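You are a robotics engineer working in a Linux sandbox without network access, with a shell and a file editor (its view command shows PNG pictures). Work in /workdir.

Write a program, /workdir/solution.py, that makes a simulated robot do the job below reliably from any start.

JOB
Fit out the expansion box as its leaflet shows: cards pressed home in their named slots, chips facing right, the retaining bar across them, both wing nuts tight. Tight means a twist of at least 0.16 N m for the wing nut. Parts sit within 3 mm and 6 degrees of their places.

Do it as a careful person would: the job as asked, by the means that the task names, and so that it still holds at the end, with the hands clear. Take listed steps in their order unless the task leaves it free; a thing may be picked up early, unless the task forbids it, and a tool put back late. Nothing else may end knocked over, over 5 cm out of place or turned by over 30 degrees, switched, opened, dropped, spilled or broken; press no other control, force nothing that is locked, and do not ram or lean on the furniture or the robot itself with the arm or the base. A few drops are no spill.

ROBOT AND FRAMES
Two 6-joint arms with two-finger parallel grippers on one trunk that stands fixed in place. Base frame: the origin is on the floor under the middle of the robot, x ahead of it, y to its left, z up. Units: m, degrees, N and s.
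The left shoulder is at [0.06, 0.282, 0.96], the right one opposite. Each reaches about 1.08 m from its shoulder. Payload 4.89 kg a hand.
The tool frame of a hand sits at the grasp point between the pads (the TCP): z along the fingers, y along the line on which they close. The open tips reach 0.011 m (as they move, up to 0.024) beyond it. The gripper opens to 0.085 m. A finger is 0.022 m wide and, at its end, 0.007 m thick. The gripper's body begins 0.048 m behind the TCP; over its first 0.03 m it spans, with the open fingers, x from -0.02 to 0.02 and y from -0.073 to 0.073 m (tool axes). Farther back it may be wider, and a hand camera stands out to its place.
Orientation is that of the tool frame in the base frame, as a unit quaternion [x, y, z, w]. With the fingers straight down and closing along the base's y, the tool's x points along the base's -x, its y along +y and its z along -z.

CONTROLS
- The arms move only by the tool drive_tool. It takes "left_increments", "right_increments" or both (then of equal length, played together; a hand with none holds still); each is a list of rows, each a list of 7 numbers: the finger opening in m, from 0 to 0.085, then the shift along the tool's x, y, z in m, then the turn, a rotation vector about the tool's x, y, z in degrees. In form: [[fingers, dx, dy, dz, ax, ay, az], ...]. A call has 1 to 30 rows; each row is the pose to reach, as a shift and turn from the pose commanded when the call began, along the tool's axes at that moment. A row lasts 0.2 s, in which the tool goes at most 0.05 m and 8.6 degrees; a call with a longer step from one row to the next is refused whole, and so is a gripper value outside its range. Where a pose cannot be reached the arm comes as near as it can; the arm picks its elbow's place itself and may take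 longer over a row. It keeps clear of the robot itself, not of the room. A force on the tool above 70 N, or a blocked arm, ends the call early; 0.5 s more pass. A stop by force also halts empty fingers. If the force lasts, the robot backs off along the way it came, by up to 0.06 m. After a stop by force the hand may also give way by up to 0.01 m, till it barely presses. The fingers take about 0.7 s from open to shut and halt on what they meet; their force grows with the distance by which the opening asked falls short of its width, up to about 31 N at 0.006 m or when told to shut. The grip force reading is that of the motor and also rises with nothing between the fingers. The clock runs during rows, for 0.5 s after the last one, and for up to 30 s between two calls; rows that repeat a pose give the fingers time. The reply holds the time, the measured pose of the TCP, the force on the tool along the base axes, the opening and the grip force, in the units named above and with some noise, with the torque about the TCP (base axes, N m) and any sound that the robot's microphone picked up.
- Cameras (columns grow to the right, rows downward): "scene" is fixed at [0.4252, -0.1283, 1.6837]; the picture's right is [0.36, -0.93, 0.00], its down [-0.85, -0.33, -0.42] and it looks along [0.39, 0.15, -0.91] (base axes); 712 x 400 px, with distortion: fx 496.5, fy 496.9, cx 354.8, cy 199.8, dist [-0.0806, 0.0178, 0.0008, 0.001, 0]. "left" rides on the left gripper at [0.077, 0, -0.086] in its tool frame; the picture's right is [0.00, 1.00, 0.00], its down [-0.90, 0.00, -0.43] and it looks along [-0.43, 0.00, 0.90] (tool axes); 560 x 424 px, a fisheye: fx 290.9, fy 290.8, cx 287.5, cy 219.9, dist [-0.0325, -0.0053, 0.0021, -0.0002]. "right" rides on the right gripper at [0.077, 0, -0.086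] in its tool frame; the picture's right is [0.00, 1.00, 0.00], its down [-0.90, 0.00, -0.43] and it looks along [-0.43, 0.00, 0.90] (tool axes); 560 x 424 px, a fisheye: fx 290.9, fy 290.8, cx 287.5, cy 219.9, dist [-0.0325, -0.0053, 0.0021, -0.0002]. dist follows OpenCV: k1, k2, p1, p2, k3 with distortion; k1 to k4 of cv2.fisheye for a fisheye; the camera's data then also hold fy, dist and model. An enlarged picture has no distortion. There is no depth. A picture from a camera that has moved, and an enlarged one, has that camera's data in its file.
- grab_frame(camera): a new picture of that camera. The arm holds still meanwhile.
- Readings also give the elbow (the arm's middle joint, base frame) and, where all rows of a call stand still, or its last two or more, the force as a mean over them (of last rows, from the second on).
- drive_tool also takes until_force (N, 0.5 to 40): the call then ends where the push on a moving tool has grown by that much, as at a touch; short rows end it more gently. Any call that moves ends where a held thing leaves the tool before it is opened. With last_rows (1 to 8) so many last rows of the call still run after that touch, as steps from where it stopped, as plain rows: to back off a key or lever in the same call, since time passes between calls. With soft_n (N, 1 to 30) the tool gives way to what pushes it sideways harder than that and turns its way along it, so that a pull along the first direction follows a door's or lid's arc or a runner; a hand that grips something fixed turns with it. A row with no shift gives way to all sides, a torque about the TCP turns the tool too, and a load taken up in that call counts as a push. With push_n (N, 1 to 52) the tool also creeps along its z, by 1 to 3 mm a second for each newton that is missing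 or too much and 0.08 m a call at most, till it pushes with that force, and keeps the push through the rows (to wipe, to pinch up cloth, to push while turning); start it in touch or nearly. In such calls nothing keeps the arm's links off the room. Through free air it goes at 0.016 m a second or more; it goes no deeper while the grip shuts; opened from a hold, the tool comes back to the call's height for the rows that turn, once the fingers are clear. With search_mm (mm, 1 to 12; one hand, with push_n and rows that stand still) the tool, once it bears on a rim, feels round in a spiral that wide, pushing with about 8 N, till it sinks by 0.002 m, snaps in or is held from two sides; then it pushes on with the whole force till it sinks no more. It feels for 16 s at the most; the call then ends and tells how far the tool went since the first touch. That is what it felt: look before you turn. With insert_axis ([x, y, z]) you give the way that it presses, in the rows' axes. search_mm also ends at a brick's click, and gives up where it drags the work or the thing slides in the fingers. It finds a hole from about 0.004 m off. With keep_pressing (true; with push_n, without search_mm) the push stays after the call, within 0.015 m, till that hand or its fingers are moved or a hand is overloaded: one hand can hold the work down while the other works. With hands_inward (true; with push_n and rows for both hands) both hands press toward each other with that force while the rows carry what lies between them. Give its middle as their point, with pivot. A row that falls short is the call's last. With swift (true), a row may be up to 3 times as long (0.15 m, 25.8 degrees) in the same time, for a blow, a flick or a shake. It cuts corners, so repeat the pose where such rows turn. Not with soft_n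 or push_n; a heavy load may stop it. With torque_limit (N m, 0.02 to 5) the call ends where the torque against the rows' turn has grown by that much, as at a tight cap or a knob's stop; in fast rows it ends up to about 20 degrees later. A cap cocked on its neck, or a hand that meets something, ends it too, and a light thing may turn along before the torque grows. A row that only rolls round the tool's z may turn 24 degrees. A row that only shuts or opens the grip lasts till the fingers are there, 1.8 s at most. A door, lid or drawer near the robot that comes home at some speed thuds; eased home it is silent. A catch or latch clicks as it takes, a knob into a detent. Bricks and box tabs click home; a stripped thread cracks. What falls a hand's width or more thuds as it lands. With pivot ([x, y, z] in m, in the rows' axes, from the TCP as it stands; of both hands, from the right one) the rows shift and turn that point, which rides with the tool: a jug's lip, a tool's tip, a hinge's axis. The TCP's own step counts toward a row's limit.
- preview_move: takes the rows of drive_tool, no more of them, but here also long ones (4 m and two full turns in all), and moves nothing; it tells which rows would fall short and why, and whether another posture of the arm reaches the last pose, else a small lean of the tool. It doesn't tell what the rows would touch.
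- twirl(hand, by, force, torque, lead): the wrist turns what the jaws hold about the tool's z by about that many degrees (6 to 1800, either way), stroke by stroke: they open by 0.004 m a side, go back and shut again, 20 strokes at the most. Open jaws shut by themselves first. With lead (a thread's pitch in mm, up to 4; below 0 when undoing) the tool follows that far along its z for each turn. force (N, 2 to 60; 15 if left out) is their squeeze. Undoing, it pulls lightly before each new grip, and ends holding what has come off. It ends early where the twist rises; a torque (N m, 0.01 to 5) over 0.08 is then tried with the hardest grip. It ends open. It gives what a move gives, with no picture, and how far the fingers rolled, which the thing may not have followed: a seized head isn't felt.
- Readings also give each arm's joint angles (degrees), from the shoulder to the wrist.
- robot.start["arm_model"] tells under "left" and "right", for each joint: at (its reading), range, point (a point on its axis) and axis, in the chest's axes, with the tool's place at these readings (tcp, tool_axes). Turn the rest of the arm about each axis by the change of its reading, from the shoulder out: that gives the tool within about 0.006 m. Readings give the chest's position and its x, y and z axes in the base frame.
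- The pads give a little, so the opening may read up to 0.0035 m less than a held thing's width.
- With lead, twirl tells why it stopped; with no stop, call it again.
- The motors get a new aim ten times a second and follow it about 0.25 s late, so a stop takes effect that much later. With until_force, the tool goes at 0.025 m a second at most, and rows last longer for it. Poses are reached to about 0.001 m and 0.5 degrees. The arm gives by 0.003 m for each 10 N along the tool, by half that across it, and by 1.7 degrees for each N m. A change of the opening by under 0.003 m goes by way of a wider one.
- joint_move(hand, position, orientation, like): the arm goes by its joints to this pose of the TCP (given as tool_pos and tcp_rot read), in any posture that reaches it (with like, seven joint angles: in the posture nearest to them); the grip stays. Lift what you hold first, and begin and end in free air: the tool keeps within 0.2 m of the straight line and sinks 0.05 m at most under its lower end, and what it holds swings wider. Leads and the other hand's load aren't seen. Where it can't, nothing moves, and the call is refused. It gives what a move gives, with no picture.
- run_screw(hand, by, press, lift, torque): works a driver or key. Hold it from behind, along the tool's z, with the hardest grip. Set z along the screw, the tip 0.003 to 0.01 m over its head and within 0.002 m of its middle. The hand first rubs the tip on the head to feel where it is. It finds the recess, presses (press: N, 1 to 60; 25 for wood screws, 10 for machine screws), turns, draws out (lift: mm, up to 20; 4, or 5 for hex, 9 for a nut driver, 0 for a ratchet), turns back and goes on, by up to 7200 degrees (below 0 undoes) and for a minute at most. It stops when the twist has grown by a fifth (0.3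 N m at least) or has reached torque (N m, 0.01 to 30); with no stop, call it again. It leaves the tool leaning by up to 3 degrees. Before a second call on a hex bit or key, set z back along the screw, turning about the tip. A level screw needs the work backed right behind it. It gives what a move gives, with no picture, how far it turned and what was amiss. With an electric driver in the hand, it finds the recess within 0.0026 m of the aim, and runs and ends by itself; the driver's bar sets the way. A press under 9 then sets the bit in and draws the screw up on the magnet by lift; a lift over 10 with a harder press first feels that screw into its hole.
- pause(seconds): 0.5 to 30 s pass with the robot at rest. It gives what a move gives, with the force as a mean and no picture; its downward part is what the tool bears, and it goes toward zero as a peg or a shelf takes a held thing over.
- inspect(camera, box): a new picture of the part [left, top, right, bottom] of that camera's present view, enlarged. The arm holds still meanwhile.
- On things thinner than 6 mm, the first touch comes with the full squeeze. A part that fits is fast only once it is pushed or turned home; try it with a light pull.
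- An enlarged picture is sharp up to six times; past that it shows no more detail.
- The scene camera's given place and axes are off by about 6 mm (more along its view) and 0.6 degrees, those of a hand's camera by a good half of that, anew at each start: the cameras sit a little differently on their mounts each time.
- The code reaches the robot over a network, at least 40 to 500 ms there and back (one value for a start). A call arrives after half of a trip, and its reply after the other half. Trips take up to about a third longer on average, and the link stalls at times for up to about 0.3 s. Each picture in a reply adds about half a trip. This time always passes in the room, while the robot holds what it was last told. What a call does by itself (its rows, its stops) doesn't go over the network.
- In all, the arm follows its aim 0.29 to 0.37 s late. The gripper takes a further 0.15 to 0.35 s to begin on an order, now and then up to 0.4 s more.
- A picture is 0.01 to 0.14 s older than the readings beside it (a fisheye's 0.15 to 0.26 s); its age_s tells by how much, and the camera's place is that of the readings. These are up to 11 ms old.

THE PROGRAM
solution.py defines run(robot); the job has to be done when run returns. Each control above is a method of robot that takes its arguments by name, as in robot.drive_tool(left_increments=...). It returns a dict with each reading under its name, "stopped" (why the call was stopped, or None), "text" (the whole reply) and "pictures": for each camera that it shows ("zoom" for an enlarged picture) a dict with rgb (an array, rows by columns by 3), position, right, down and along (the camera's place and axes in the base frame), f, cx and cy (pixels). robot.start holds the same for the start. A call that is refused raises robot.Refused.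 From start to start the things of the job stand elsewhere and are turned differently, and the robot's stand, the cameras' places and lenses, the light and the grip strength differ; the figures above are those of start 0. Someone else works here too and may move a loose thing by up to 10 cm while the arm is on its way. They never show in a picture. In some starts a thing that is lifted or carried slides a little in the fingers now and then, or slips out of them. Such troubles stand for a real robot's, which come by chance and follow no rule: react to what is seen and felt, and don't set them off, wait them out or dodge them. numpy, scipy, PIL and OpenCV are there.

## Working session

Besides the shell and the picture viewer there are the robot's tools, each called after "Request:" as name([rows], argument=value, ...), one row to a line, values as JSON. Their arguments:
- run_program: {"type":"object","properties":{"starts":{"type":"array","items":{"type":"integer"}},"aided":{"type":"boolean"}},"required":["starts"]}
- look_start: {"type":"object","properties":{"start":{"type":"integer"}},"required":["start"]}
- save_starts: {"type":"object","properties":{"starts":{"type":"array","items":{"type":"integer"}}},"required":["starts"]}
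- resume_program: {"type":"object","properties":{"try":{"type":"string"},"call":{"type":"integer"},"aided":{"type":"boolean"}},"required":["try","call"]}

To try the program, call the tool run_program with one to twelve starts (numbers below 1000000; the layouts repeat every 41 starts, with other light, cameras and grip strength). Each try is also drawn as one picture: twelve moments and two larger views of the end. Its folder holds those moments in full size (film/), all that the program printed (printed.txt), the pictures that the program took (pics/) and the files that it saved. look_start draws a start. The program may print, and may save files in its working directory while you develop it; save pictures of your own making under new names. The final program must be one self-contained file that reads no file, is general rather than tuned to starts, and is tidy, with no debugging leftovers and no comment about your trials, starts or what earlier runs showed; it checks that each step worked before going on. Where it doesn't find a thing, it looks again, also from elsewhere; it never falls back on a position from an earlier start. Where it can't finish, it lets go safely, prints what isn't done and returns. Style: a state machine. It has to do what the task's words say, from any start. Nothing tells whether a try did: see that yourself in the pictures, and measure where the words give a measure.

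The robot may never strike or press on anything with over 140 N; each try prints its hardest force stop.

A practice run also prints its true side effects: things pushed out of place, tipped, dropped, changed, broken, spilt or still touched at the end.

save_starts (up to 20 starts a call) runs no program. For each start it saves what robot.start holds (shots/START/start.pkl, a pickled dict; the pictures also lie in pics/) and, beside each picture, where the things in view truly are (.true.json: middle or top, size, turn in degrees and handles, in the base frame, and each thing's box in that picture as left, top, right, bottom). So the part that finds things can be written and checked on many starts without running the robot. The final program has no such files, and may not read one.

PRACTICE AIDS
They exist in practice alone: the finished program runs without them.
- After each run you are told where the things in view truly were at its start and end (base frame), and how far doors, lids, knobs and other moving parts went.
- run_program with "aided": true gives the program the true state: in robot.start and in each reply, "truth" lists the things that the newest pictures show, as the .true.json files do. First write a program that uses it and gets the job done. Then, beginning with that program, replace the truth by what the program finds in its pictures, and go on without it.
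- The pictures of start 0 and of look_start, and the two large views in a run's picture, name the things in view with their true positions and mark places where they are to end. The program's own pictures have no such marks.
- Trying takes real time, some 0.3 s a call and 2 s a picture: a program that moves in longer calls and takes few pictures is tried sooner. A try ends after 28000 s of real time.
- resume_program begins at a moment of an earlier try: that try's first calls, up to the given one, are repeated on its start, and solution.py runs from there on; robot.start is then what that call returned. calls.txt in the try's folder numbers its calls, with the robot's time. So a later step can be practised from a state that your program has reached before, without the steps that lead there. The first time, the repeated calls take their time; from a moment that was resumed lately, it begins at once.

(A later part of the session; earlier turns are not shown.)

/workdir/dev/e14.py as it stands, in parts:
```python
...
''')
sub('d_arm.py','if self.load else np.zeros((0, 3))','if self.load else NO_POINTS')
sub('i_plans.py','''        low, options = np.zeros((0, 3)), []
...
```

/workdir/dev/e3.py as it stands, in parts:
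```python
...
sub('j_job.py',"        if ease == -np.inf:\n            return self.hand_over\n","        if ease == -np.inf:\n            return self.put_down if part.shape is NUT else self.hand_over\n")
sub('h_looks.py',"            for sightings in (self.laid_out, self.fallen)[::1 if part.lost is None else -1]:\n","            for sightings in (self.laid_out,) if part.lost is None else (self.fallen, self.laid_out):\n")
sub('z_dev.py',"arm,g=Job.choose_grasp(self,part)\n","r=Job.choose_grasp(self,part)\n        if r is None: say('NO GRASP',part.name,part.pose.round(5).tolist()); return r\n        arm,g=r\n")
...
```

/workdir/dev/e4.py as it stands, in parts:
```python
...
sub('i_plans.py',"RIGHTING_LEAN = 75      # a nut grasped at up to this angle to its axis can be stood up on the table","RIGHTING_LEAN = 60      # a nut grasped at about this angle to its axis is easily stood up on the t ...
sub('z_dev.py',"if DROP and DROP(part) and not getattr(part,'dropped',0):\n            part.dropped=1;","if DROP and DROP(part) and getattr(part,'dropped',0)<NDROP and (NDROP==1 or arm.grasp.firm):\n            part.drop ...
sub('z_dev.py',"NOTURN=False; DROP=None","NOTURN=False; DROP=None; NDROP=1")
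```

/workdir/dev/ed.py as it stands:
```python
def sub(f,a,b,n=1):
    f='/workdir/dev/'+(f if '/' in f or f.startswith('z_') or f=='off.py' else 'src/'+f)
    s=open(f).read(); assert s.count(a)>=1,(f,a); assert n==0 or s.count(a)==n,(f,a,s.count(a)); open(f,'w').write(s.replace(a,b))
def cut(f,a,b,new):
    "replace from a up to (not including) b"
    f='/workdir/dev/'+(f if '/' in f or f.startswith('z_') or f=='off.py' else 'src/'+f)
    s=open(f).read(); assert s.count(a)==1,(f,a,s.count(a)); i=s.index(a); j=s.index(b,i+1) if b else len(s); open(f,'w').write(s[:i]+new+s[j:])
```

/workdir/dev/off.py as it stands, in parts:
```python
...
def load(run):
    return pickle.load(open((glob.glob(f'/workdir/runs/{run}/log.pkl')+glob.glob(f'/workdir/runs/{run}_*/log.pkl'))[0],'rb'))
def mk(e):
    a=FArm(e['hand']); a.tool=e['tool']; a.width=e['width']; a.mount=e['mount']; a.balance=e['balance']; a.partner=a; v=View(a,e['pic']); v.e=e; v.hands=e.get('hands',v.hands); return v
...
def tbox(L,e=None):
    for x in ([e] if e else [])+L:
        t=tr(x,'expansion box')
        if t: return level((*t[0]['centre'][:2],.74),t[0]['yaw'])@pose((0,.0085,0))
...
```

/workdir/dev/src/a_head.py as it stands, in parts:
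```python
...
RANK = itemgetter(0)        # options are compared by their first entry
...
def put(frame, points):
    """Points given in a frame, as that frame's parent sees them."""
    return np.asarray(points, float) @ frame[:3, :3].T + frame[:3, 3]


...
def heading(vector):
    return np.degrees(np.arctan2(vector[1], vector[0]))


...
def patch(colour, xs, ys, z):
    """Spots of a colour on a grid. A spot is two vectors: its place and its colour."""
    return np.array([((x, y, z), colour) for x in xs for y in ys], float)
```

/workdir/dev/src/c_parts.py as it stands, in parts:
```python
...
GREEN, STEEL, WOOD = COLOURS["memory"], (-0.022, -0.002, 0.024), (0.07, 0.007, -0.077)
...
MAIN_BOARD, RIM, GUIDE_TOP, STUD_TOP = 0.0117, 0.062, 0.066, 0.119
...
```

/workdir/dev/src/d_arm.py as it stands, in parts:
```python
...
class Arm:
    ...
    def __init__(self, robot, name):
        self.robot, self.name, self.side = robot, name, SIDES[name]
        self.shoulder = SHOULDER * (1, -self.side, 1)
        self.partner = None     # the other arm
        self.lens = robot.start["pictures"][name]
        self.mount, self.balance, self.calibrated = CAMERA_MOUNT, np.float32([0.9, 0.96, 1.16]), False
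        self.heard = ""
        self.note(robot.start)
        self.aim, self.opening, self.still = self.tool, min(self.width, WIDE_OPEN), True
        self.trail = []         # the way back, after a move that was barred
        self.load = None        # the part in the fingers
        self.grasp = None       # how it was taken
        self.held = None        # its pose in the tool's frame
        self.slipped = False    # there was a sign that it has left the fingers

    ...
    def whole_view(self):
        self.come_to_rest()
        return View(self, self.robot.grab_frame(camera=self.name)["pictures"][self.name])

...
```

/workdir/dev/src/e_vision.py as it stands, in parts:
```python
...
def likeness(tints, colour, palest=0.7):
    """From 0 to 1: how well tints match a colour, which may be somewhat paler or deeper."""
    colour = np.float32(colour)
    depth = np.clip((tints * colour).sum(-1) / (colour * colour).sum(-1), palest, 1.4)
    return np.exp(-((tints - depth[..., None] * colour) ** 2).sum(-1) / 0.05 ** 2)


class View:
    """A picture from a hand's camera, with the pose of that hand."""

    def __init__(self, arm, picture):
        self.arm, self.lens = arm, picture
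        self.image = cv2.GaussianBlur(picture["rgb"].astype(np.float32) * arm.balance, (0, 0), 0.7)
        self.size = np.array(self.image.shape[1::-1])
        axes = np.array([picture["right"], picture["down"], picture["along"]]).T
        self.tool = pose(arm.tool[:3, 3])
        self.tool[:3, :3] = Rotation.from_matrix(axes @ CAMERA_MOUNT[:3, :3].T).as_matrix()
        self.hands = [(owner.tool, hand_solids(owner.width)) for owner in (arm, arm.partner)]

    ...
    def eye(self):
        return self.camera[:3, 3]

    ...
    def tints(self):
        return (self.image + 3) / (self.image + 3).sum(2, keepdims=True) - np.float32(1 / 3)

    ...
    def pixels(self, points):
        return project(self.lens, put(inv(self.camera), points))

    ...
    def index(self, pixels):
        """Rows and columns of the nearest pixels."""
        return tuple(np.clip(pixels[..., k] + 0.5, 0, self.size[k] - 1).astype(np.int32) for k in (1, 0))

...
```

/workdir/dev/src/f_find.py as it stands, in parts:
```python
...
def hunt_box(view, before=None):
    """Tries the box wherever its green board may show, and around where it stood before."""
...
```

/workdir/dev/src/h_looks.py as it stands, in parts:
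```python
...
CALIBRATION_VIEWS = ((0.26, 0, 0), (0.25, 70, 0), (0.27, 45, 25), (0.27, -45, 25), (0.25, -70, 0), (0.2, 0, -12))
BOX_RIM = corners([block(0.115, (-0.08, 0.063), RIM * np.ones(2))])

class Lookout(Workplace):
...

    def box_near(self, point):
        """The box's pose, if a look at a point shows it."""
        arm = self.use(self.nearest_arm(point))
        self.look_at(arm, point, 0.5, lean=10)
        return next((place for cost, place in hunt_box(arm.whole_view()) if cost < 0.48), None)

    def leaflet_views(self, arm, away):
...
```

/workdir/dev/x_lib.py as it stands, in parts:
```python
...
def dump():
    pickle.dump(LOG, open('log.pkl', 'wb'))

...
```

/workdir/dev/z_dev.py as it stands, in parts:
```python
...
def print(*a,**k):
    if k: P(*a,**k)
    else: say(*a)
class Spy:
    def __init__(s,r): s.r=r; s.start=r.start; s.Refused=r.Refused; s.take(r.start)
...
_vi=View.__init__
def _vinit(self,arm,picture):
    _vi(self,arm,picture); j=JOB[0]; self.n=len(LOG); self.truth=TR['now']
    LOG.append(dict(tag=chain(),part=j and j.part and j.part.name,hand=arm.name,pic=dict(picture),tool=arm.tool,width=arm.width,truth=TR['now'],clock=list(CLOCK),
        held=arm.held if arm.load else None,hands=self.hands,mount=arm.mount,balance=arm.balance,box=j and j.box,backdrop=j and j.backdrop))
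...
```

View /workdir/view/a.png

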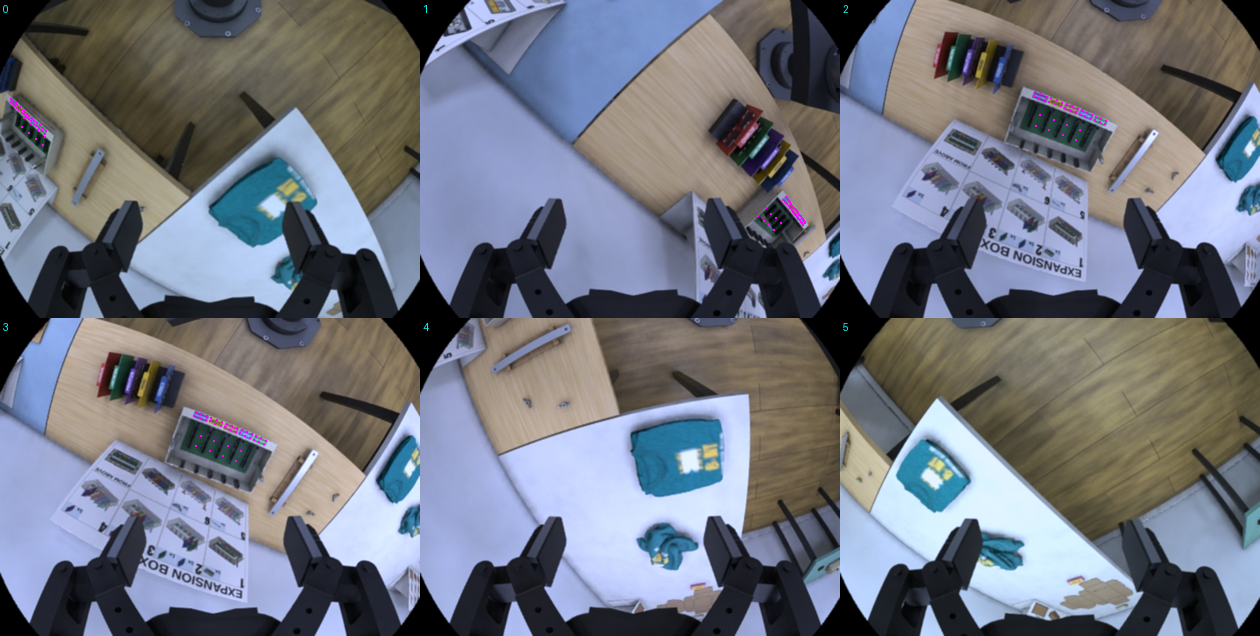

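```bash
cd /workdir/dev; sed -n 1,40p src/e_vision.py | grep -n "def likeness" -A8; cat > t39.py <<'E'
from off import *
out=[]
for run in sorted(glob.glob('/workdir/runs/0[234][0-9]_*')):
    run=os.path.basename(run)
    try: L,F=load(run)
    except Exception: continue
    if not L or not any(e['truth'] for e in L[:12]): continue
    T=tbox(L[:12]); last={e['hand']:e['balance'] for e in L}
    near=[e for e in L[:8] if 'box_near' in e['tag']][:1]
    key=int(run.split('start')[1])
    if near and key not in [o[0] for o in out]: out.append((key,run,T,last,L[:2],near[0]))
pickle.dump(out,open('/workdir/dev/firsts.pkl','wb'))
print(len(out))
for key,run,T,last,first,e in out:
    v=mk(e); g=put(T,patch(GREEN,(-0.054,-0.018,0.018,0.054),(-0.015,0,0.015),MAIN_BOARD)[:,0]); t=np.median(v.tints[v.index(v.pixels(g))],0)
    print(key,e['hand'][0],last['left'].round(2),last['right'].round(2),t.round(3),likeness(t,GREEN,.6).round(2))
E
python3 t39.py
```

```text
19:def likeness(tints, colour, palest=0.7):
20-    """From 0 to 1: how well tints match a colour, which may be somewhat paler or deeper."""
21-    colour = np.float32(colour)
22-    depth = np.clip((tints * colour).sum(-1) / (colour * colour).sum(-1), palest, 1.4)
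23-    return np.exp(-((tints - depth[..., None] * colour) ** 2).sum(-1) / 0.05 ** 2)
24-
25-
26-class View:
27-    """A picture from a hand's camera, with the pose of that hand."""
40
10 l [0.9  0.95 1.17] [0.9  0.95 1.16] [-0.092  0.098 -0.008] 1.0
11 l [0.88 0.97 1.17] [0.88 0.97 1.18] [-0.082  0.101 -0.018] 0.94
13 l [0.93 0.98 1.11] [0.9  0.96 1.16] [-0.082  0.07   0.012] 0.82
14 l [0.93 0.98 1.1 ] [0.94 0.97 1.1 ] [-0.092  0.083  0.008] 0.86
15 r [0.9  0.96 1.16] [0.95 0.97 1.09] [-0.092  0.073  0.019] 0.67
2 l [0.96 0.98 1.07] [0.95 0.97 1.09] [-0.106  0.092  0.015] 0.73
22 l [0.93 0.97 1.11] [0.9  0.96 1.16] [-0.092  0.088  0.005] 0.92
3 l [0.94 0.97 1.1 ] [0.94 0.97 1.1 ] [-0.101  0.1    0.003] 0.94
31 l [0.9  0.95 1.17] [0.92 0.95 1.16] [-0.096  0.106 -0.011] 1.0
4 l [0.89 0.95 1.18] [0.86 0.97 1.2 ] [-0.084  0.098 -0.016] 0.97
7 l [0.86 0.96 1.21] [0.87 0.96 1.19] [-0.069  0.09  -0.022] 0.88
8 l [0.93 0.96 1.12] [0.91 0.96 1.15] [-0.1    0.101 -0.001] 0.97
12 l [0.96 0.98 1.06] [0.99 0.99 1.04] [-0.107  0.085  0.022] 0.59
16 l [0.9  0.97 1.15] [0.92 0.97 1.13] [-0.083  0.091 -0.007] 1.0
20 l [0.91 0.97 1.13] [0.95 0.97 1.1 ] [-0.092  0.097 -0.004] 0.99
37 l [0.94 0.96 1.11] [0.94 0.98 1.09] [-0.098  0.098  0.001] 0.95
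5 l [0.88 0.98 1.16] [0.92 0.97 1.13] [-0.08   0.089 -0.01 ] 1.0
9 l [1.01 0.97 1.04] [0.95 0.97 1.09] [-0.117  0.088  0.03 ] 0.43
6 r [0.9  0.96 1.16] [0.89 0.96 1.17] [-0.076  0.089 -0.012] 0.98
0 l [0.94 0.98 1.09] [0.94 0.98 1.09] [-0.098  0.091  0.009] 0.86
17 r [0.9  0.96 1.16] [0.93 0.96 1.13] [-0.089  0.087  0.002] 0.95
1 l [0.9  0.96 1.16] [0.88 0.97 1.17] [-0.092  0.102 -0.011] 1.0
24 l [0.97 0.97 1.07] [0.95 0.97 1.09] [-0.11   0.098  0.014] 0.75
27 l [0.9  0.95 1.17] [0.91 0.95 1.15] [-0.087  0.104 -0.017] 0.95
28 r [0.9  0.96 1.16] [0.93 0.97 1.11] [-0.09   0.084  0.007] 0.88
35 l [0.97 0.98 1.06] [0.92 0.99 1.1 ] [-0.111  0.092  0.016] 0.67
19 l [0.91 0.96 1.16] [0.89 0.95 1.18] [-0.091  0.104 -0.011] 0.99
21 l [0.89 0.97 1.16] [0.91 0.97 1.14] [-0.083  0.097 -0.012] 0.98
41 l [0.88 0.96 1.19] [0.87 0.96 1.19] [-0.08   0.103 -0.022] 0.88
43 l [0.96 0.96 1.1 ] [0.93 0.96 1.13] [-0.109  0.104  0.004] 0.9
44 l [0.94 0.97 1.1 ] [0.95 0.97 1.09] [-0.097  0.094  0.005] 0.91
45 l [0.89 0.97 1.16] [0.91 0.97 1.13] [-0.083  0.099 -0.016] 0.96
46 l [0.9  0.97 1.14] [0.96 0.96 1.09] [-0.087  0.096 -0.006] 1.0
48 l [0.91 0.97 1.15] [0.96 0.95 1.1 ] [-0.093  0.095 -0.003] 0.98
49 l [0.87 0.97 1.19] [0.91 0.97 1.13] [-0.061  0.075 -0.014] 0.95
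50 l [0.93 0.97 1.11] [0.89 0.97 1.15] [-0.096  0.094  0.004] 0.93
53 l [0.92 0.96 1.13] [0.93 0.95 1.13] [-0.099  0.1   -0.001] 0.97
54 l [0.92 0.97 1.12] [0.9  0.96 1.16] [-0.091  0.088  0.005] 0.92
56 r [0.9  0.96 1.16] [0.89 0.96 1.17] [-0.078  0.085 -0.006] 1.0
58 r [0.9  0.96 1.16] [0.9  0.96 1.16] [-0.103  0.072  0.032] 0.4
```

```bash
cd /workdir/dev; cat > t40.py <<'E'
from off import *
D=pickle.load(open('firsts.pkl','rb')); X={k:[] for k in ('body','bright','mean')}; Y=[]
for key,run,T,last,first,near in D:
    for e in first:
        b=last[e['hand']]
        if abs(b-np.float32([.9,.96,1.16])).max()<1e-6: continue
        rgb=e['pic']['rgb'].astype(float); v=mk(e)
        pts=put(v.tool,[(0.0195,s*y,z) for s in (1,-1) for y in np.linspace(.047,.056,5) for z in np.linspace(-.045,-.032,8)])
        px=v.pixels(pts); i=v.index(px)
        body=rgb[398:420,230:340].reshape(-1,3).mean(0)
        lum=rgb.sum(2); ok=(rgb.max(2)<250)&(lum>60); br=rgb[ok&(lum>np.percentile(lum[ok],85))].mean(0)
        for k,c in (('body',body),('bright',br),('mean',rgb[ok].mean(0))): X[k].append(np.log(c)-np.log(c).mean())
        Y.append(np.log(b)-np.log(b).mean())
Y=np.array(Y); print(len(Y),np.exp(Y.mean(0)),Y.std(0))
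for k,x in X.items():
    x=np.array(x); r=Y+x; print(k,'offset',np.exp(r.mean(0)),'resid',r.std(0),'max',np.abs(r-r.mean(0)).max(0),'slope',[round(np.polyfit(x[:,c],Y[:,c],1)[0],2) for c in range(3)])
print(body)
E
python3 t40.py
```

```text
70 [0.9185 0.9653 1.1278] [0.0328 0.0093 0.036 ]
body offset [0.9699 0.9819 1.05  ] resid [0.0175 0.0046 0.0198] max [0.0671 0.0176 0.0787] slope [np.float64(-0.72), np.float64(-0.77), np.float64(-0.73)]
bright offset [0.9557 0.9862 1.061 ] resid [0.0381 0.0042 0.04  ] max [0.0985 0.0101 0.1042] slope [np.float64(-0.41), np.float64(-0.99), np.float64(-0.43)]
mean offset [1.0586 1.0099 0.9354] resid [0.0254 0.0077 0.0326] max [0.0799 0.0205 0.1004] slope [np.float64(-0.63), np.float64(-0.61), np.float64(-0.55)]
[32.569  30.4153 26.7099]
```

```bash
cd /workdir/dev; cat > /tmp/e.py <<'E'
import sys; sys.path.insert(0,'/workdir/dev')
from ed import *
sub('d_arm.py','np.float32([0.9, 0.96, 1.16])','np.float32([0.92, 0.965, 1.125])')
sub('e_vision.py','''    def __init__(self, arm, picture):''','''    def __init__(self, arm, picture, cast=1):''')
sub('e_vision.py','* arm.balance, (0, 0), 0.7)','* arm.balance * cast, (0, 0), 0.7)')
sub('h_looks.py','''        return next((place for cost, place in hunt_box(arm.whole_view()) if cost < 0.48), None)
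''','''        picture = arm.whole_view().lens
        options = [(*option, cast) for cast in CASTS for option in hunt_box(View(arm, picture, cast))]
        cost, place, cast = min(options, key=RANK, default=(1, None, 1))
        if cost < 0.48:
            arm.balance = arm.balance * cast
            return place
''')
sub('h_looks.py','''        """The box's pose, if a look at a point shows it."""''','''        """The box's pose, if a look at a point shows it under any of the colour casts that a camera may have."""''')
sub('h_looks.py','''BOX_RIM = ''','''CASTS = np.float32([(1 + warmth, 1, 1 - warmth) for warmth in (0, 0.05, -0.05, 0.1, -0.1)])
BOX_RIM = ''')
sub('z_dev.py','''def _vinit(self,arm,picture):
    _vi(self,arm,picture); j=JOB[0]; self.n=len(LOG); self.truth=TR['now']
''','''def _vinit(self,arm,picture,cast=None):
    if cast is not None: return _vi(self,arm,picture,cast)
    _vi(self,arm,picture); j=JOB[0]; self.n=len(LOG); self.truth=TR['now']
''')
E
python3 /tmp/e.py; sed -n '/^def calibrate_camera/,$p' src/e_vision.py; cat > t41.py <<'E'
from off import *
D=pickle.load(open('firsts.pkl','rb'))[int(sys.argv[1])::2]; rng=np.random.default_rng(1)
for key,run,T,last,first,e in D:
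    s=f'{key}:'
    for w,g,gain in ((0,0,1),(.07,.03,.7),(-.07,-.03,1.15)):
        pic=dict(e['pic']); pic['rgb']=np.clip(pic['rgb']*np.array([1+w,1+g,1-w])*gain,0,255).astype(np.uint8)
        v=mk(dict(e,pic=pic,balance=np.float32([0.92, 0.965, 1.125]))); 
        o=[(*o,c) for c in CASTS for o in hunt_box(View(v.arm,pic,c))]; c,p,k=min(o,key=RANK,default=(1,np.eye(4),[1]))
        bad=[x[0] for x in o if norm((x[1]-T)[:3,3])>.03 or abs(heading((inv(T)@x[1])[:3,0]))>15]
        s+=f'  {c:.2f} (wrong {min(bad,default=1):.2f}) e{norm((p-T)[:3,3])*1000:.0f} k{k[0]:.2f}'
    print(s,flush=True)
E
(python3 t41.py 0 > o1.txt & python3 t41.py 1 > o2.txt; wait); cat o1.txt o2.txt
```

```text
def calibrate_camera(views, guess, blockers):
    """Finds how a hand's camera really sits, from views of the box. Returns the box's pose."""
    arm = views[0].arm
    fits = [(view, *locate([view], BOX, guess, (0.012, 0.012, 0.012, 1, 1, 3), blockers)) for view in views]
    fits = [(view, place) for view, place, share in fits if share > BOX.trust]
    if len(fits) < 4:
        raise Trouble(f"the {arm.name} camera does not see the box well enough")

    def errors(offsets):
        arm.mount = CAMERA_MOUNT @ pose(offsets[6:9], offsets[9:])
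        return np.concatenate([gauge(guess @ level(offsets[:3], offsets[5])) for gauge in gauges])

    offsets, spread = np.zeros(12), (0.05, 0.05, 0.05, 0, 0, 10, 0.02, 0.02, 0.02, 3, 3, 3)
    for width in (0.01, 0.0004, 0.0002):
        gauges = [find_edges(view, visible(view, BOX, place, blockers), place, 0.0008) for view, place in fits]
        offsets = adjust(errors, offsets, spread, width)
        left, box = np.median(np.abs(errors(offsets))), guess @ level(offsets[:3], offsets[5])
        fits = [(view, box) for view, _ in fits]
    if left > 0.0004:
        raise Trouble(f"the views of the {arm.name} camera do not agree")
    return box
10:  0.19 (wrong 0.69) e4 k0.95  0.20 (wrong 0.79) e4 k0.90  0.19 (wrong 1.00) e6 k1.05
13:  0.15 (wrong 1.00) e8 k1.00  0.16 (wrong 0.77) e7 k0.95  0.16 (wrong 0.67) e7 k1.05
15:  0.17 (wrong 0.59) e6 k1.05  0.18 (wrong 0.67) e7 k0.95  0.19 (wrong 0.70) e5 k1.10
22:  0.14 (wrong 0.54) e4 k1.00  0.14 (wrong 0.57) e4 k0.95  0.15 (wrong 0.60) e4 k1.10
31:  0.24 (wrong 0.69) e4 k0.95  0.26 (wrong 0.76) e5 k0.90  0.23 (wrong 0.70) e5 k1.05
7:  0.22 (wrong 0.69) e11 k0.90  0.27 (wrong 0.76) e10 k0.90  0.22 (wrong 0.68) e11 k1.00
12:  0.20 (wrong 0.68) e4 k1.05  0.19 (wrong 1.00) e4 k1.00  0.23 (wrong 0.69) e4 k1.10
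20:  0.18 (wrong 0.57) e3 k1.00  0.17 (wrong 0.77) e3 k0.90  0.18 (wrong 0.67) e3 k1.05
5:  0.17 (wrong 0.82) e4 k0.95  0.18 (wrong 0.78) e5 k0.90  0.20 (wrong 0.71) e5 k1.00
6:  0.19 (wrong 0.65) e4 k0.95  0.21 (wrong 0.66) e3 k0.90  0.20 (wrong 0.66) e6 k1.05
17:  0.17 (wrong 0.61) e3 k1.00  0.19 (wrong 0.71) e6 k0.95  0.18 (wrong 0.62) e3 k1.05
24:  0.18 (wrong 0.70) e4 k1.05  0.19 (wrong 0.72) e3 k1.00  0.19 (wrong 0.68) e4 k1.10
28:  0.17 (wrong 0.55) e7 k1.00  0.17 (wrong 0.57) e7 k0.95  0.17 (wrong 0.61) e7 k1.10
19:  0.16 (wrong 0.72) e2 k0.95  0.18 (wrong 0.75) e4 k0.90  0.16 (wrong 0.65) e1 k1.05
41:  0.19 (wrong 0.79) e3 k0.95  0.23 (wrong 0.74) e3 k0.90  0.19 (wrong 0.60) e3 k1.00
44:  0.18 (wrong 1.00) e5 k1.00  0.19 (wrong 0.76) e3 k0.95  0.18 (wrong 0.64) e6 k1.10
46:  0.17 (wrong 0.69) e1 k1.00  0.17 (wrong 0.63) e3 k0.90  0.17 (wrong 0.70) e2 k1.05
49:  0.16 (wrong 0.62) e7 k0.90  0.21 (wrong 0.60) e7 k0.90  0.16 (wrong 0.56) e7 k1.00
53:  0.20 (wrong 0.66) e6 k1.00  0.22 (wrong 0.70) e8 k0.90  0.21 (wrong 0.68) e6 k1.05
56:  0.18 (wrong 0.60) e5 k0.95  0.19 (wrong 0.61) e6 k0.90  0.19 (wrong 0.66) e5 k1.05
11:  0.16 (wrong 0.75) e4 k0.95  0.19 (wrong 0.76) e5 k0.90  0.16 (wrong 0.59) e4 k1.00
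14:  0.16 (wrong 0.59) e7 k1.00  0.16 (wrong 0.78) e7 k0.95  0.18 (wrong 0.72) e6 k1.10
2:  0.16 (wrong 0.66) e7 k1.05  0.17 (wrong 0.65) e7 k1.00  0.18 (wrong 0.58) e7 k1.10
3:  0.21 (wrong 0.68) e4 k1.00  0.20 (wrong 0.76) e6 k0.95  0.21 (wrong 0.65) e6 k1.10
4:  0.18 (wrong 0.55) e7 k0.95  0.20 (wrong 0.77) e7 k0.90  0.18 (wrong 0.61) e8 k1.00
8:  0.17 (wrong 0.61) e4 k1.00  0.20 (wrong 0.77) e4 k0.95  0.18 (wrong 0.60) e4 k1.10
16:  0.16 (wrong 0.58) e6 k0.95  0.18 (wrong 0.54) e6 k0.90  0.16 (wrong 0.58) e6 k1.05
37:  0.16 (wrong 0.53) e9 k1.00  0.19 (wrong 0.53) e7 k0.95  0.17 (wrong 0.54) e7 k1.10
9:  0.16 (wrong 0.69) e9 k1.10  0.17 (wrong 0.66) e9 k1.00  0.22 (wrong 0.69) e9 k1.10
0:  0.19 (wrong 0.64) e2 k1.00  0.17 (wrong 0.80) e1 k0.95  0.19 (wrong 0.66) e3 k1.10
1:  0.15 (wrong 0.52) e6 k0.95  0.17 (wrong 0.57) e5 k0.90  0.16 (wrong 0.69) e8 k1.05
27:  0.17 (wrong 0.74) e5 k0.95  0.21 (wrong 0.73) e4 k0.90  0.17 (wrong 0.57) e5 k1.00
35:  0.17 (wrong 0.56) e6 k1.05  0.17 (wrong 0.55) e7 k1.00  0.20 (wrong 0.63) e9 k1.10
21:  0.18 (wrong 0.79) e6 k0.95  0.20 (wrong 0.59) e5 k0.90  0.21 (wrong 0.68) e3 k1.00
43:  0.17 (wrong 0.52) e6 k1.00  0.17 (wrong 0.54) e6 k0.95  0.15 (wrong 0.62) e7 k1.10
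45:  0.20 (wrong 0.53) e7 k0.95  0.21 (wrong 0.68) e7 k0.90  0.21 (wrong 0.54) e8 k1.00
48:  0.18 (wrong 1.00) e2 k1.00  0.19 (wrong 0.64) e4 k0.90  0.19 (wrong 0.69) e5 k1.05
50:  0.15 (wrong 0.67) e5 k1.00  0.17 (wrong 0.82) e5 k0.95  0.16 (wrong 0.67) e5 k1.10
54:  0.17 (wrong 0.59) e6 k1.00  0.18 (wrong 0.61) e6 k0.90  0.19 (wrong 0.67) e6 k1.05
58:  0.19 (wrong 0.61) e4 k1.10  0.18 (wrong 0.60) e4 k1.00  0.25 (wrong 0.68) e3 k1.10
```

```bash
cd /workdir/dev; ls; wc -l src/*.py; ls /workdir; ls /workdir/* | head -50
```

```text
build.sh
cal.pkl
cal0.pkl
cal1.pkl
chips.pkl
e1.py
e10.py
e11.py
e12.py
e13.py
e14.py
e2.py
e3.py
e4.py
e5.py
e6.py
e7.py
e8.py
e9.py
ed.py
firsts.pkl
g1.py
g2.py
g3.py
g4.py
g5.py
g6.py
g7.py
g8.py
gal.py
geo.py
lay.py
lg.sh
mv.py
o1.txt
o2.txt
off.py
old
r1.py
real.py
show.py
show2.py
shp.py
src
sv.py
t1.py
t10.py
t11.py
t12.py
t13.py
t14.py
t15.py
t16.py
t17.py
t18.py
t19.py
t2.py
t20.py
t21.py
t22.py
t23.py
t24.py
t25.py
t26.py
t27.py
t28.py
t29.py
t29a.py
t3.py
t30.py
t31.py
t32.py
t33.py
t34.py
t35.py
t36.py
t37.py
t38.py
t39.py
t4.py
t40.py
t41.py
t5.py
t6.py
t7.py
t8.py
t9.py
t_ik.py
t_plan.py
t_plan2.py
v1.py
v10.py
v11.py
v12.py
v13.py
v14.py
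v15.py
v2.py
v3.py
v4.py
v5.py
v6.py
v7.py
v8.py
v9.py
x_lib.py
z_dev.py
   179 src/a_head.py
    75 src/b_robot.py
   291 src/c_parts.py
   151 src/d_arm.py
   273 src/e_vision.py
   153 src/f_find.py
   121 src/f_loose.py
   114 src/g_moves.py
   263 src/h_looks.py
   236 src/i_plans.py
   404 src/j_job.py
  2260 total
__pycache__
dev
mont.py
pics
runs
shots
solution.py
start0
tab.py
view
/workdir/mont.py
/workdir/solution.py
/workdir/tab.py

/workdir/__pycache__:
solution.cpython-313.pyc

/workdir/dev:
build.sh
cal.pkl
cal0.pkl
cal1.pkl
chips.pkl
e1.py
e10.py
e11.py
e12.py
e13.py
e14.py
e2.py
e3.py
e4.py
e5.py
e6.py
e7.py
e8.py
e9.py
ed.py
firsts.pkl
g1.py
g2.py
g3.py
g4.py
g5.py
g6.py
g7.py
g8.py
gal.py
geo.py
lay.py
lg.sh
mv.py
o1.txt
o2.txt
off.py
old
r1.py
real.py
show.py
show2.py
```

```bash
cd /workdir/dev; cat src/j_job.py
```

```text
# -------------------------------------------------------------------------------------- the job

TIGHT = 0.24            # N m, measured at rest; the job asks for 0.16
WING_PLAY = 28.0        # how far the wings lag behind the fingers that push them
NUDGES = [(0, 0), (0, 0), (0, 1), (0, -1), (1, 0), (-1, 0)]    # ways to shift the aim after so many misses
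IN_PLACE = 0.0028
TRIES = 16


class Job(Planner):
    """The state machine. Each state is a method that returns the next one, or None at the end."""

    def __init__(self, robot):
        super().__init__(robot)
        self.first_views = [View(arm, arm.lens) for arm in self.arms]
        self.tries = 0
        self.intent = None      # the grasp to which a hand is on its way

    def run(self):
        state = self.find_box
        while state:
            try:
                state = state()
            except Trouble as trouble:
                print(trouble)
                state = self.recover

    def find_box(self):
        sightings = sorted((option for view in self.first_views for option in hunt_box(view)[:1]),
                           key=RANK)
        points = [place[:3, 3] for _, place in sightings] + [0.75 * direction(yaw) for yaw in (0, 40, -40)]
        self.arm = self.nearest_arm(points[0])
        self.park(self.arm.partner)
        for point in points:
            self.box = self.box_near(np.r_[point[:2], TABLE_HEIGHT + RIM])
            if self.box is not None:
                return self.survey
        raise Trouble("the box is not to be found")

    def survey(self):
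        self.park(self.arm.partner)
        views = self.leaflet_views(self.arm, 0.55 - 0.04 * (self.tries % 3))
        self.fence_off(views)
        for arm in (self.arm, self.arm.partner):
            if norm(self.box[:3, 3] - arm.shoulder) < 1.0:
                self.calibrate(arm)
        self.fence_off(views)
        return self.take_stock

    def take_stock(self):
        """Finds all parts before any is moved, so that the hands know what is in their way."""
        for part in self.parts:
            if part.origin is None or part.lost is not None:
                self.find(part)
        return self.find_part

    def find(self, part):
        part.pose = self.search(part)
        if part.pose is None:
            part.lost = self.search_points(part)[0] if part.lost is None else part.lost
            return
        part.lost = None
        if part.origin is None:
            part.origin = part.pose
            if len(part.shape.stand) and abs(part.pose[2, 3] - self.table - part.shape.rest) < 0.003:
                self.stands.append((part.pose, part.shape.stand))

    def doubt(self, reason):
        """The part is to be looked for anew, and so are the loose parts close to it."""
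        point = put(self.part.pose, self.part.shape.middle)
        for other in self.parts:
            if not other.seated and other.pose is not None and norm(put(other.pose, other.shape.middle) - point) < 0.05:
                other.lost = put(other.pose, other.shape.middle)
        self.part.pose = None
        return Trouble(f"the {self.part.name} {reason}")

    def next_part(self):
        self.part.seated, self.part.done, self.tries = True, True, 0
        print(f"the {self.part.name} is in place")
        self.part = next((part for part in self.parts if not part.done), None)
        return self.find_part if self.part else self.finish

    def find_part(self):
        part = self.part
        if part.pose is None:
            self.find(part)
        if part.pose is None:
            self.tries += 2
            raise Trouble(f"the {part.name} is not to be found")
        return self.next_part if part.shape is not NUT and self.offset() <= IN_PLACE else self.pick

    def take(self, arm, grasp, place):
        """From a little way off, slides the fingers round a part that has this pose, and grips it."""
        part, tool, start = self.part, place @ grasp.tool, arm.aim
        part.failed.append(grasp)
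        arm.settle(backed(tool, APPROACH - 0.01), UP * tip_depth(grasp.opening))
        arrived = arm.feel((APPROACH - 0.01) * tool[:3, 2])
        if not arrived and put(inv(tool), arm.tool[:3, 3])[2] > -0.003:
            arm.move(backed(arm.tool, 0.001), rest=1)
            arrived = True
        if arrived:
            arm.grip(0)
        leeway = grasp.width - 0.005 if part.shape is NUT and not grasp.firm else 0.003 if grasp.width > 0.007 else 0.005
        if not arrived or abs(arm.width - grasp.width) > leeway:
            arm.grip(grasp.opening)
            arm.move(backed(arm.aim, APPROACH), start, step=0.015)
            return False
        if grasp.firm:
            part.failed.pop()
        arm.load, arm.grasp, arm.held, arm.slipped, self.intent = part, grasp, inv(grasp.tool), False, None
        return True

    def pick(self):
        part = self.part
        _, arm, grasp = self.choose_grasp(part, part.pose)
        if grasp is None:
            return self.shove
        self.intent = grasp
        self.travel(self.calibrate(arm), backed(part.pose @ grasp.tool, APPROACH), grasp.opening)
        seen = self.measure(arm, part, part.pose, sliding(part.pose, 0.0035, 6 if part.shape is NUT else 2))
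        if seen is None:
            raise self.doubt("is not where it was")
        if not self.take(arm, grasp, seen):
            raise self.doubt("was not gripped")
        part.pose = seen
        if part.shape is CARD and grasp.firm and self.offset() < 0.015 and part.misses % 3:
            return self.press_card
        if part.shape is NUT and grasp.firm and self.offset() < 0.015:
            return self.try_thread
        arm.shift(UP * 0.024, step=0.008, rest=0)
        arm.shift(UP * (part.shape.lift - 0.024), step=0.025, rest=0)
        return self.carry

    def shove(self):
        """Pushes a part that no hand can grasp a little way with the shut fingers."""
        part = self.part
        choice = self.choose_shove(part) if len(part.shoved) < 5 else None
        if choice is None:
            self.tries += 2
            raise self.doubt("lies where no hand can get at it")
        arm, start, shift, after = choice
        part.shoved.append(shift / norm(shift))
        self.travel(self.calibrate(arm), shifted(start, UP * 0.02), 0)
        arm.settle(shifted(start, UP * 0.02), UP * tip_depth(0))
        if not arm.feel(-UP * 0.02, force=2.5, step=0.002):
            arm.move(shifted(arm.tool, UP * 0.0005))
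        if arm.tool[2, 3] < start[2, 3] + 0.003:
            arm.feel(shift)
            arm.shift(-0.004 * part.shoved[-1])
            part.pose = after
        arm.shift(UP * 0.04, step=0.015)
        raise self.doubt("had to be pushed free")

    def put_down(self):
        """Puts a nut on the table to take it anew, for this hand cannot set it on as it holds it."""
        arm, nut = self.arm, self.part
        self.tries += 1
        if self.tries > TRIES:
            return self.give_up
        arm.come_to_rest()
        seen = self.measure(arm, nut, arm.tool @ arm.held, (0.008, 0.004, 0.008, 12, 12, 12))
        if seen is not None:
            arm.held = inv(arm.tool) @ seen
        self.travel(arm, shifted(self.choose_spot(arm) @ inv(arm.held), UP * 0.02))
        arm.feel(-UP * 0.024, force=2.5, step=0.002)
        nut.go_missing(self.let_go(arm))
        return self.find_part

    def hand_over(self):
        """The other hand takes the part, for this one cannot set it in as it holds it."""
        giver, taker, part = self.arm, self.arm.partner, self.part
        self.tries += 1
        if self.tries > TRIES:
            return self.give_up
        place, grasp = self.choose_meeting(giver)
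        self.intent = grasp
        self.park(taker)
        self.travel(giver, place @ inv(giver.held))
        self.travel(taker, backed(place @ grasp.tool, 2 * APPROACH), grasp.opening)
        if self.measure_offered(giver) > 0.005:
            return self.hand_over
        if not self.take(taker, grasp, giver.tool @ giver.held):
            raise Trouble(f"the {taker.name} hand did not get hold of the {part.name}")
        giver.load, self.arm = None, taker
        giver.grip(giver.grasp.opening)
        giver.move(backed(giver.aim, 2 * APPROACH), step=0.015, rest=0)
        self.park(giver)
        return self.carry

    def carry(self):
        """Brings the part to just over its place, measuring both the box and the part as it is held."""
        arm, part = self.arm, self.part
        ease, seat = self.best_seat(arm, part, arm.hold(), self.obstacles())
        if ease == -np.inf:
            return self.put_down if part.shape is NUT else self.hand_over
        self.park(arm.partner)
        nudge = np.multiply(NUDGES[part.misses % len(NUDGES)], 0.0009)
        seat = pose((*nudge, 0)) @ inv(self.box) @ seat
        over = shifted(self.box @ seat @ inv(arm.held), UP * (part.shape.entry + 0.02))
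        self.travel(arm, self.raised(arm, over, arm.width, arm.cargo()))
        if not self.measure_box(arm):
            raise Trouble("the box has moved")
        for _ in range(4):
            steady = self.measure_held(arm) < 0.0012
            tool = shifted(self.box @ seat @ inv(arm.held), UP * (part.shape.entry + 0.005))
            nose = put(arm.held, UP * part.shape.solids[:, 0, 2].min())
            near = norm(put(tool, nose) - put(arm.tool, nose)) < 0.003
            if not near:
                arm.move(shifted(tool, UP * (arm.aim[2, 3] - tool[2, 3])), tool, step=0.015, rest=1)
            arm.settle(tool, nose)
            if near and steady:
                break
        return {CARD: self.press_card, BAR: self.lower_bar, NUT: self.start_nut}[part.shape]

    def height_left(self):
        """How far the held part still is above its place."""
        return (self.arm.tool @ self.arm.held - self.box @ self.part.seat)[2, 3]

    def missed(self, reason):
        self.part.misses += 1
        return Trouble(f"the {self.part.name} {reason}")

    def let_go(self, arm, extra=0.008):
        arm.load, place = None, arm.tool @ arm.held
        arm.grip(arm.width + extra)
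        arm.shift(UP * 0.04, step=0.015)
        return place

    def press_card(self):
        arm, card = self.arm, self.part
        arm.heard = ""
        arm.feel(UP * (0.013 - self.height_left()), force=10)
        if self.height_left() > 0.03:
            raise self.missed("missed its guides")
        for force in (12, 12 + 4 * min(card.misses, 3)):
            arm.shift(-UP * (self.height_left() + 0.012), step=0.003, rest=1, until_force=force)
            if arm.heard:
                break
        card.pose = self.let_go(arm)
        return self.check_seat

    def lower_bar(self):
        arm, bar = self.arm, self.part
        arm.feel(UP * (0.001 - self.height_left()), step=0.003)
        arm.shift(UP * 0.001, rest=1)
        self.measure_held(arm)
        ends = put(arm.tool @ arm.held, [(x, 0, 0) for x in POST_X])[:, 2] - self.table - BAR_HOME
        if ends.max() > BAR.entry - 0.004:
            raise self.missed("missed a stud")
        bar.pose = self.let_go(arm)
        return self.check_seat

    def offset(self):
        """How far any corner of the part, as last seen, is from where it belongs."""
        part = self.part
        points = corners(part.shape.solids[:2])
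        return min(norm(put(part.pose, points) - put(self.box @ part.seat @ level((0, 0, 0), yaw), points), axis=1).max()
                   for yaw in part.shape.turns)

    def check_seat(self):
        seen = self.seen_in_box(self.arm, self.part, 0.008)
        if seen is None:
            self.part.go_missing(self.part.pose)
        else:
            self.part.pose = seen
        if seen is None or self.offset() > IN_PLACE:
            raise self.missed("does not sit in its place")
        return self.next_part

    def start_nut(self):
        """Sets the nut on its stud and turns it onto the thread."""
        arm = self.arm
        arm.shift(-UP * 0.012, step=0.002, rest=0, until_force=2.5)
        arm.shift(-UP * 0.0012, rest=1)
        axis = (arm.tool @ arm.held)[:3, 3]
        arm.move(*(turned(arm.aim, axis, UP * yaw) for yaw in np.linspace(0, NUT.sweep[-1], 13)[1:]))
        return self.try_thread

    def try_thread(self):
        """Makes sure with a light pull that the nut has taken its thread, and only then lets go."""
        arm, nut = self.arm, self.part
        arm.shift(UP * 0.004, step=0.002, rest=3)
        if arm.force[2] > -1.5:
            raise self.missed("did not take its thread")
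        arm.shift(-UP * 0.003, rest=1)
        nut.pose = self.let_go(arm)
        nut.seated = True
        return self.run_nut_down

    def run_nut_down(self):
        """Pushes the wings round, half a turn at a stroke, until the nut bears and then is tight."""
        nut = self.part
        point = put(self.box, nut.seat[:3, 3]) + UP * 0.003
        options = [option for arm in self.arms for option in self.spinners(arm, point)]
        if not options:
            raise Trouble(f"no hand reaches the {nut.name}")
        arm = self.calibrate(max(options, key=RANK)[1])
        self.look_at(arm, point, 0.18)
        self.measure_box(arm)
        point = put(self.box, nut.seat[:3, 3]) + UP * 0.003
        seen = self.measure(arm, nut, level(point, heading(nut.pose[:3, 0])), (0.0015, 0.0015, 0.005, 0, 0, 90))
        if seen is None or norm((seen[:3, 3] - point)[:2]) > 0.003:
            nut.go_missing(nut.pose)
            raise Trouble(f"the {nut.name} is not on its stud")
        nut.pose = seen
        middle = max(self.spinners(arm, point), key=RANK)[2]
        wings = heading(middle[:3, 0]) - heading(seen[:3, 0])
        roll = (wings + STROKE) % 180 - STROKE
        target = middle @ level((0, 0, 0), roll)
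        self.travel(arm, shifted(target, UP * 0.03), AROUND)
        arm.settle(shifted(target, UP * 0.03), UP * tip_depth(STRADDLE))
        if not arm.feel(-UP * 0.03):
            raise Trouble(f"the fingers met the {nut.name}")
        for _ in range(20):
            arm.grip(STRADDLE)
            if arm.width > STRADDLE + 0.004:
                raise Trouble(f"the fingers are askew on the {nut.name}")
            tight = arm.roll(STROKE - roll, torque_limit=0.12) and self.tighten(arm)
            arm.grip(AROUND)
            if tight:
                arm.shift(UP * 0.04)
                return self.next_part
            reached = turn_of(inv(middle) @ arm.aim)[2]
            roll = (reached - WING_PLAY + STROKE + 2) % 180 - STROKE - 2
            arm.roll(roll - reached, middle @ level((0, 0, 0), roll))
        raise Trouble(f"the {nut.name} does not come tight")

    def twist(self, arm):
        """The twist that the fingers put on the nut, once it has come to rest."""
        readings = []
        for seconds in (1.5, 0.5, 0.5, 0.5, 0.5):
            arm.wait(seconds)
            readings.append(-arm.moment @ arm.tool[:3, 2])
            if np.mean(readings) < TIGHT - 0.04:
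                break
        return np.mean(readings)

    def tighten(self, arm):
        """Turns on in small steps while the nut bears. Returns whether it is tight."""
        for attempt in range(12):
            twist = self.twist(arm)
            if twist >= TIGHT:
                print(f"the {self.part.name} is tight at {twist:.2f} N m")
                return True
            step = np.clip((TIGHT - twist) * 80, 4, 12)
            if twist < 0.05 and attempt > 2 or arm.posture(arm.aim).roll + step > ROLL_RANGE:
                break
            arm.drive([arm.aim @ level((0, 0, 0), step * share) for share in (0.25, 0.5, 0.75, 1)])
        return False

    def recover(self):
        self.tries += 1
        if self.tries > TRIES + 6:
            return None
        for arm in self.arms:
            arm.wait()
            if arm.load and arm.has_lost_hold():
                arm.load.go_missing(arm.tool @ arm.held)
                arm.load = None
                arm.grip(0.02)
            if arm.trail and self.intent:
                self.part.failed += [self.intent] * 4
            arm.back_off()
        self.intent = None
        if self.tries > TRIES or self.part is None:
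            return self.give_up
        if self.box is None:
            return self.find_box
        if not any(arm.calibrated for arm in self.arms):
            return self.survey
        if self.arm.load:
            return self.carry
        if self.part.seated:
            return self.run_nut_down
        return self.take_stock

    def give_up(self):
        """Puts down what is still in a hand: where it came from, or else on a free spot close by."""
        for arm in self.arms:
            if arm.load:
                self.park(arm.partner)
                back, low = arm.load.origin @ inv(arm.held), self.obstacles()
                if not arm.grasp.firm or self.ease(arm, [back], arm.width, low) == -np.inf:
                    middle = put(arm.aim @ arm.held, arm.load.shape.middle)
                    spot = min(self.free_spots(low), key=lambda point: norm(point - middle), default=middle)
                    back = shifted(arm.aim, spot - middle)
                back = self.raised(arm, back, arm.width, arm.cargo())
                self.travel(arm, self.within_reach(arm, back, LEAST_SLACK, 0.012))
                arm.feel(-UP * (put(arm.aim, arm.cargo())[:, 2].min() - self.table + 0.005))
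                self.let_go(arm)
        return self.finish

    def finish(self):
        for arm in self.arms:
            self.park(arm)


def run(robot):
    job = Job(robot)
    job.run()
    left = [part.name for part in job.parts if not part.done]
    print("not done: " + ", ".join(left) if left else "the expansion box is fitted out")
```

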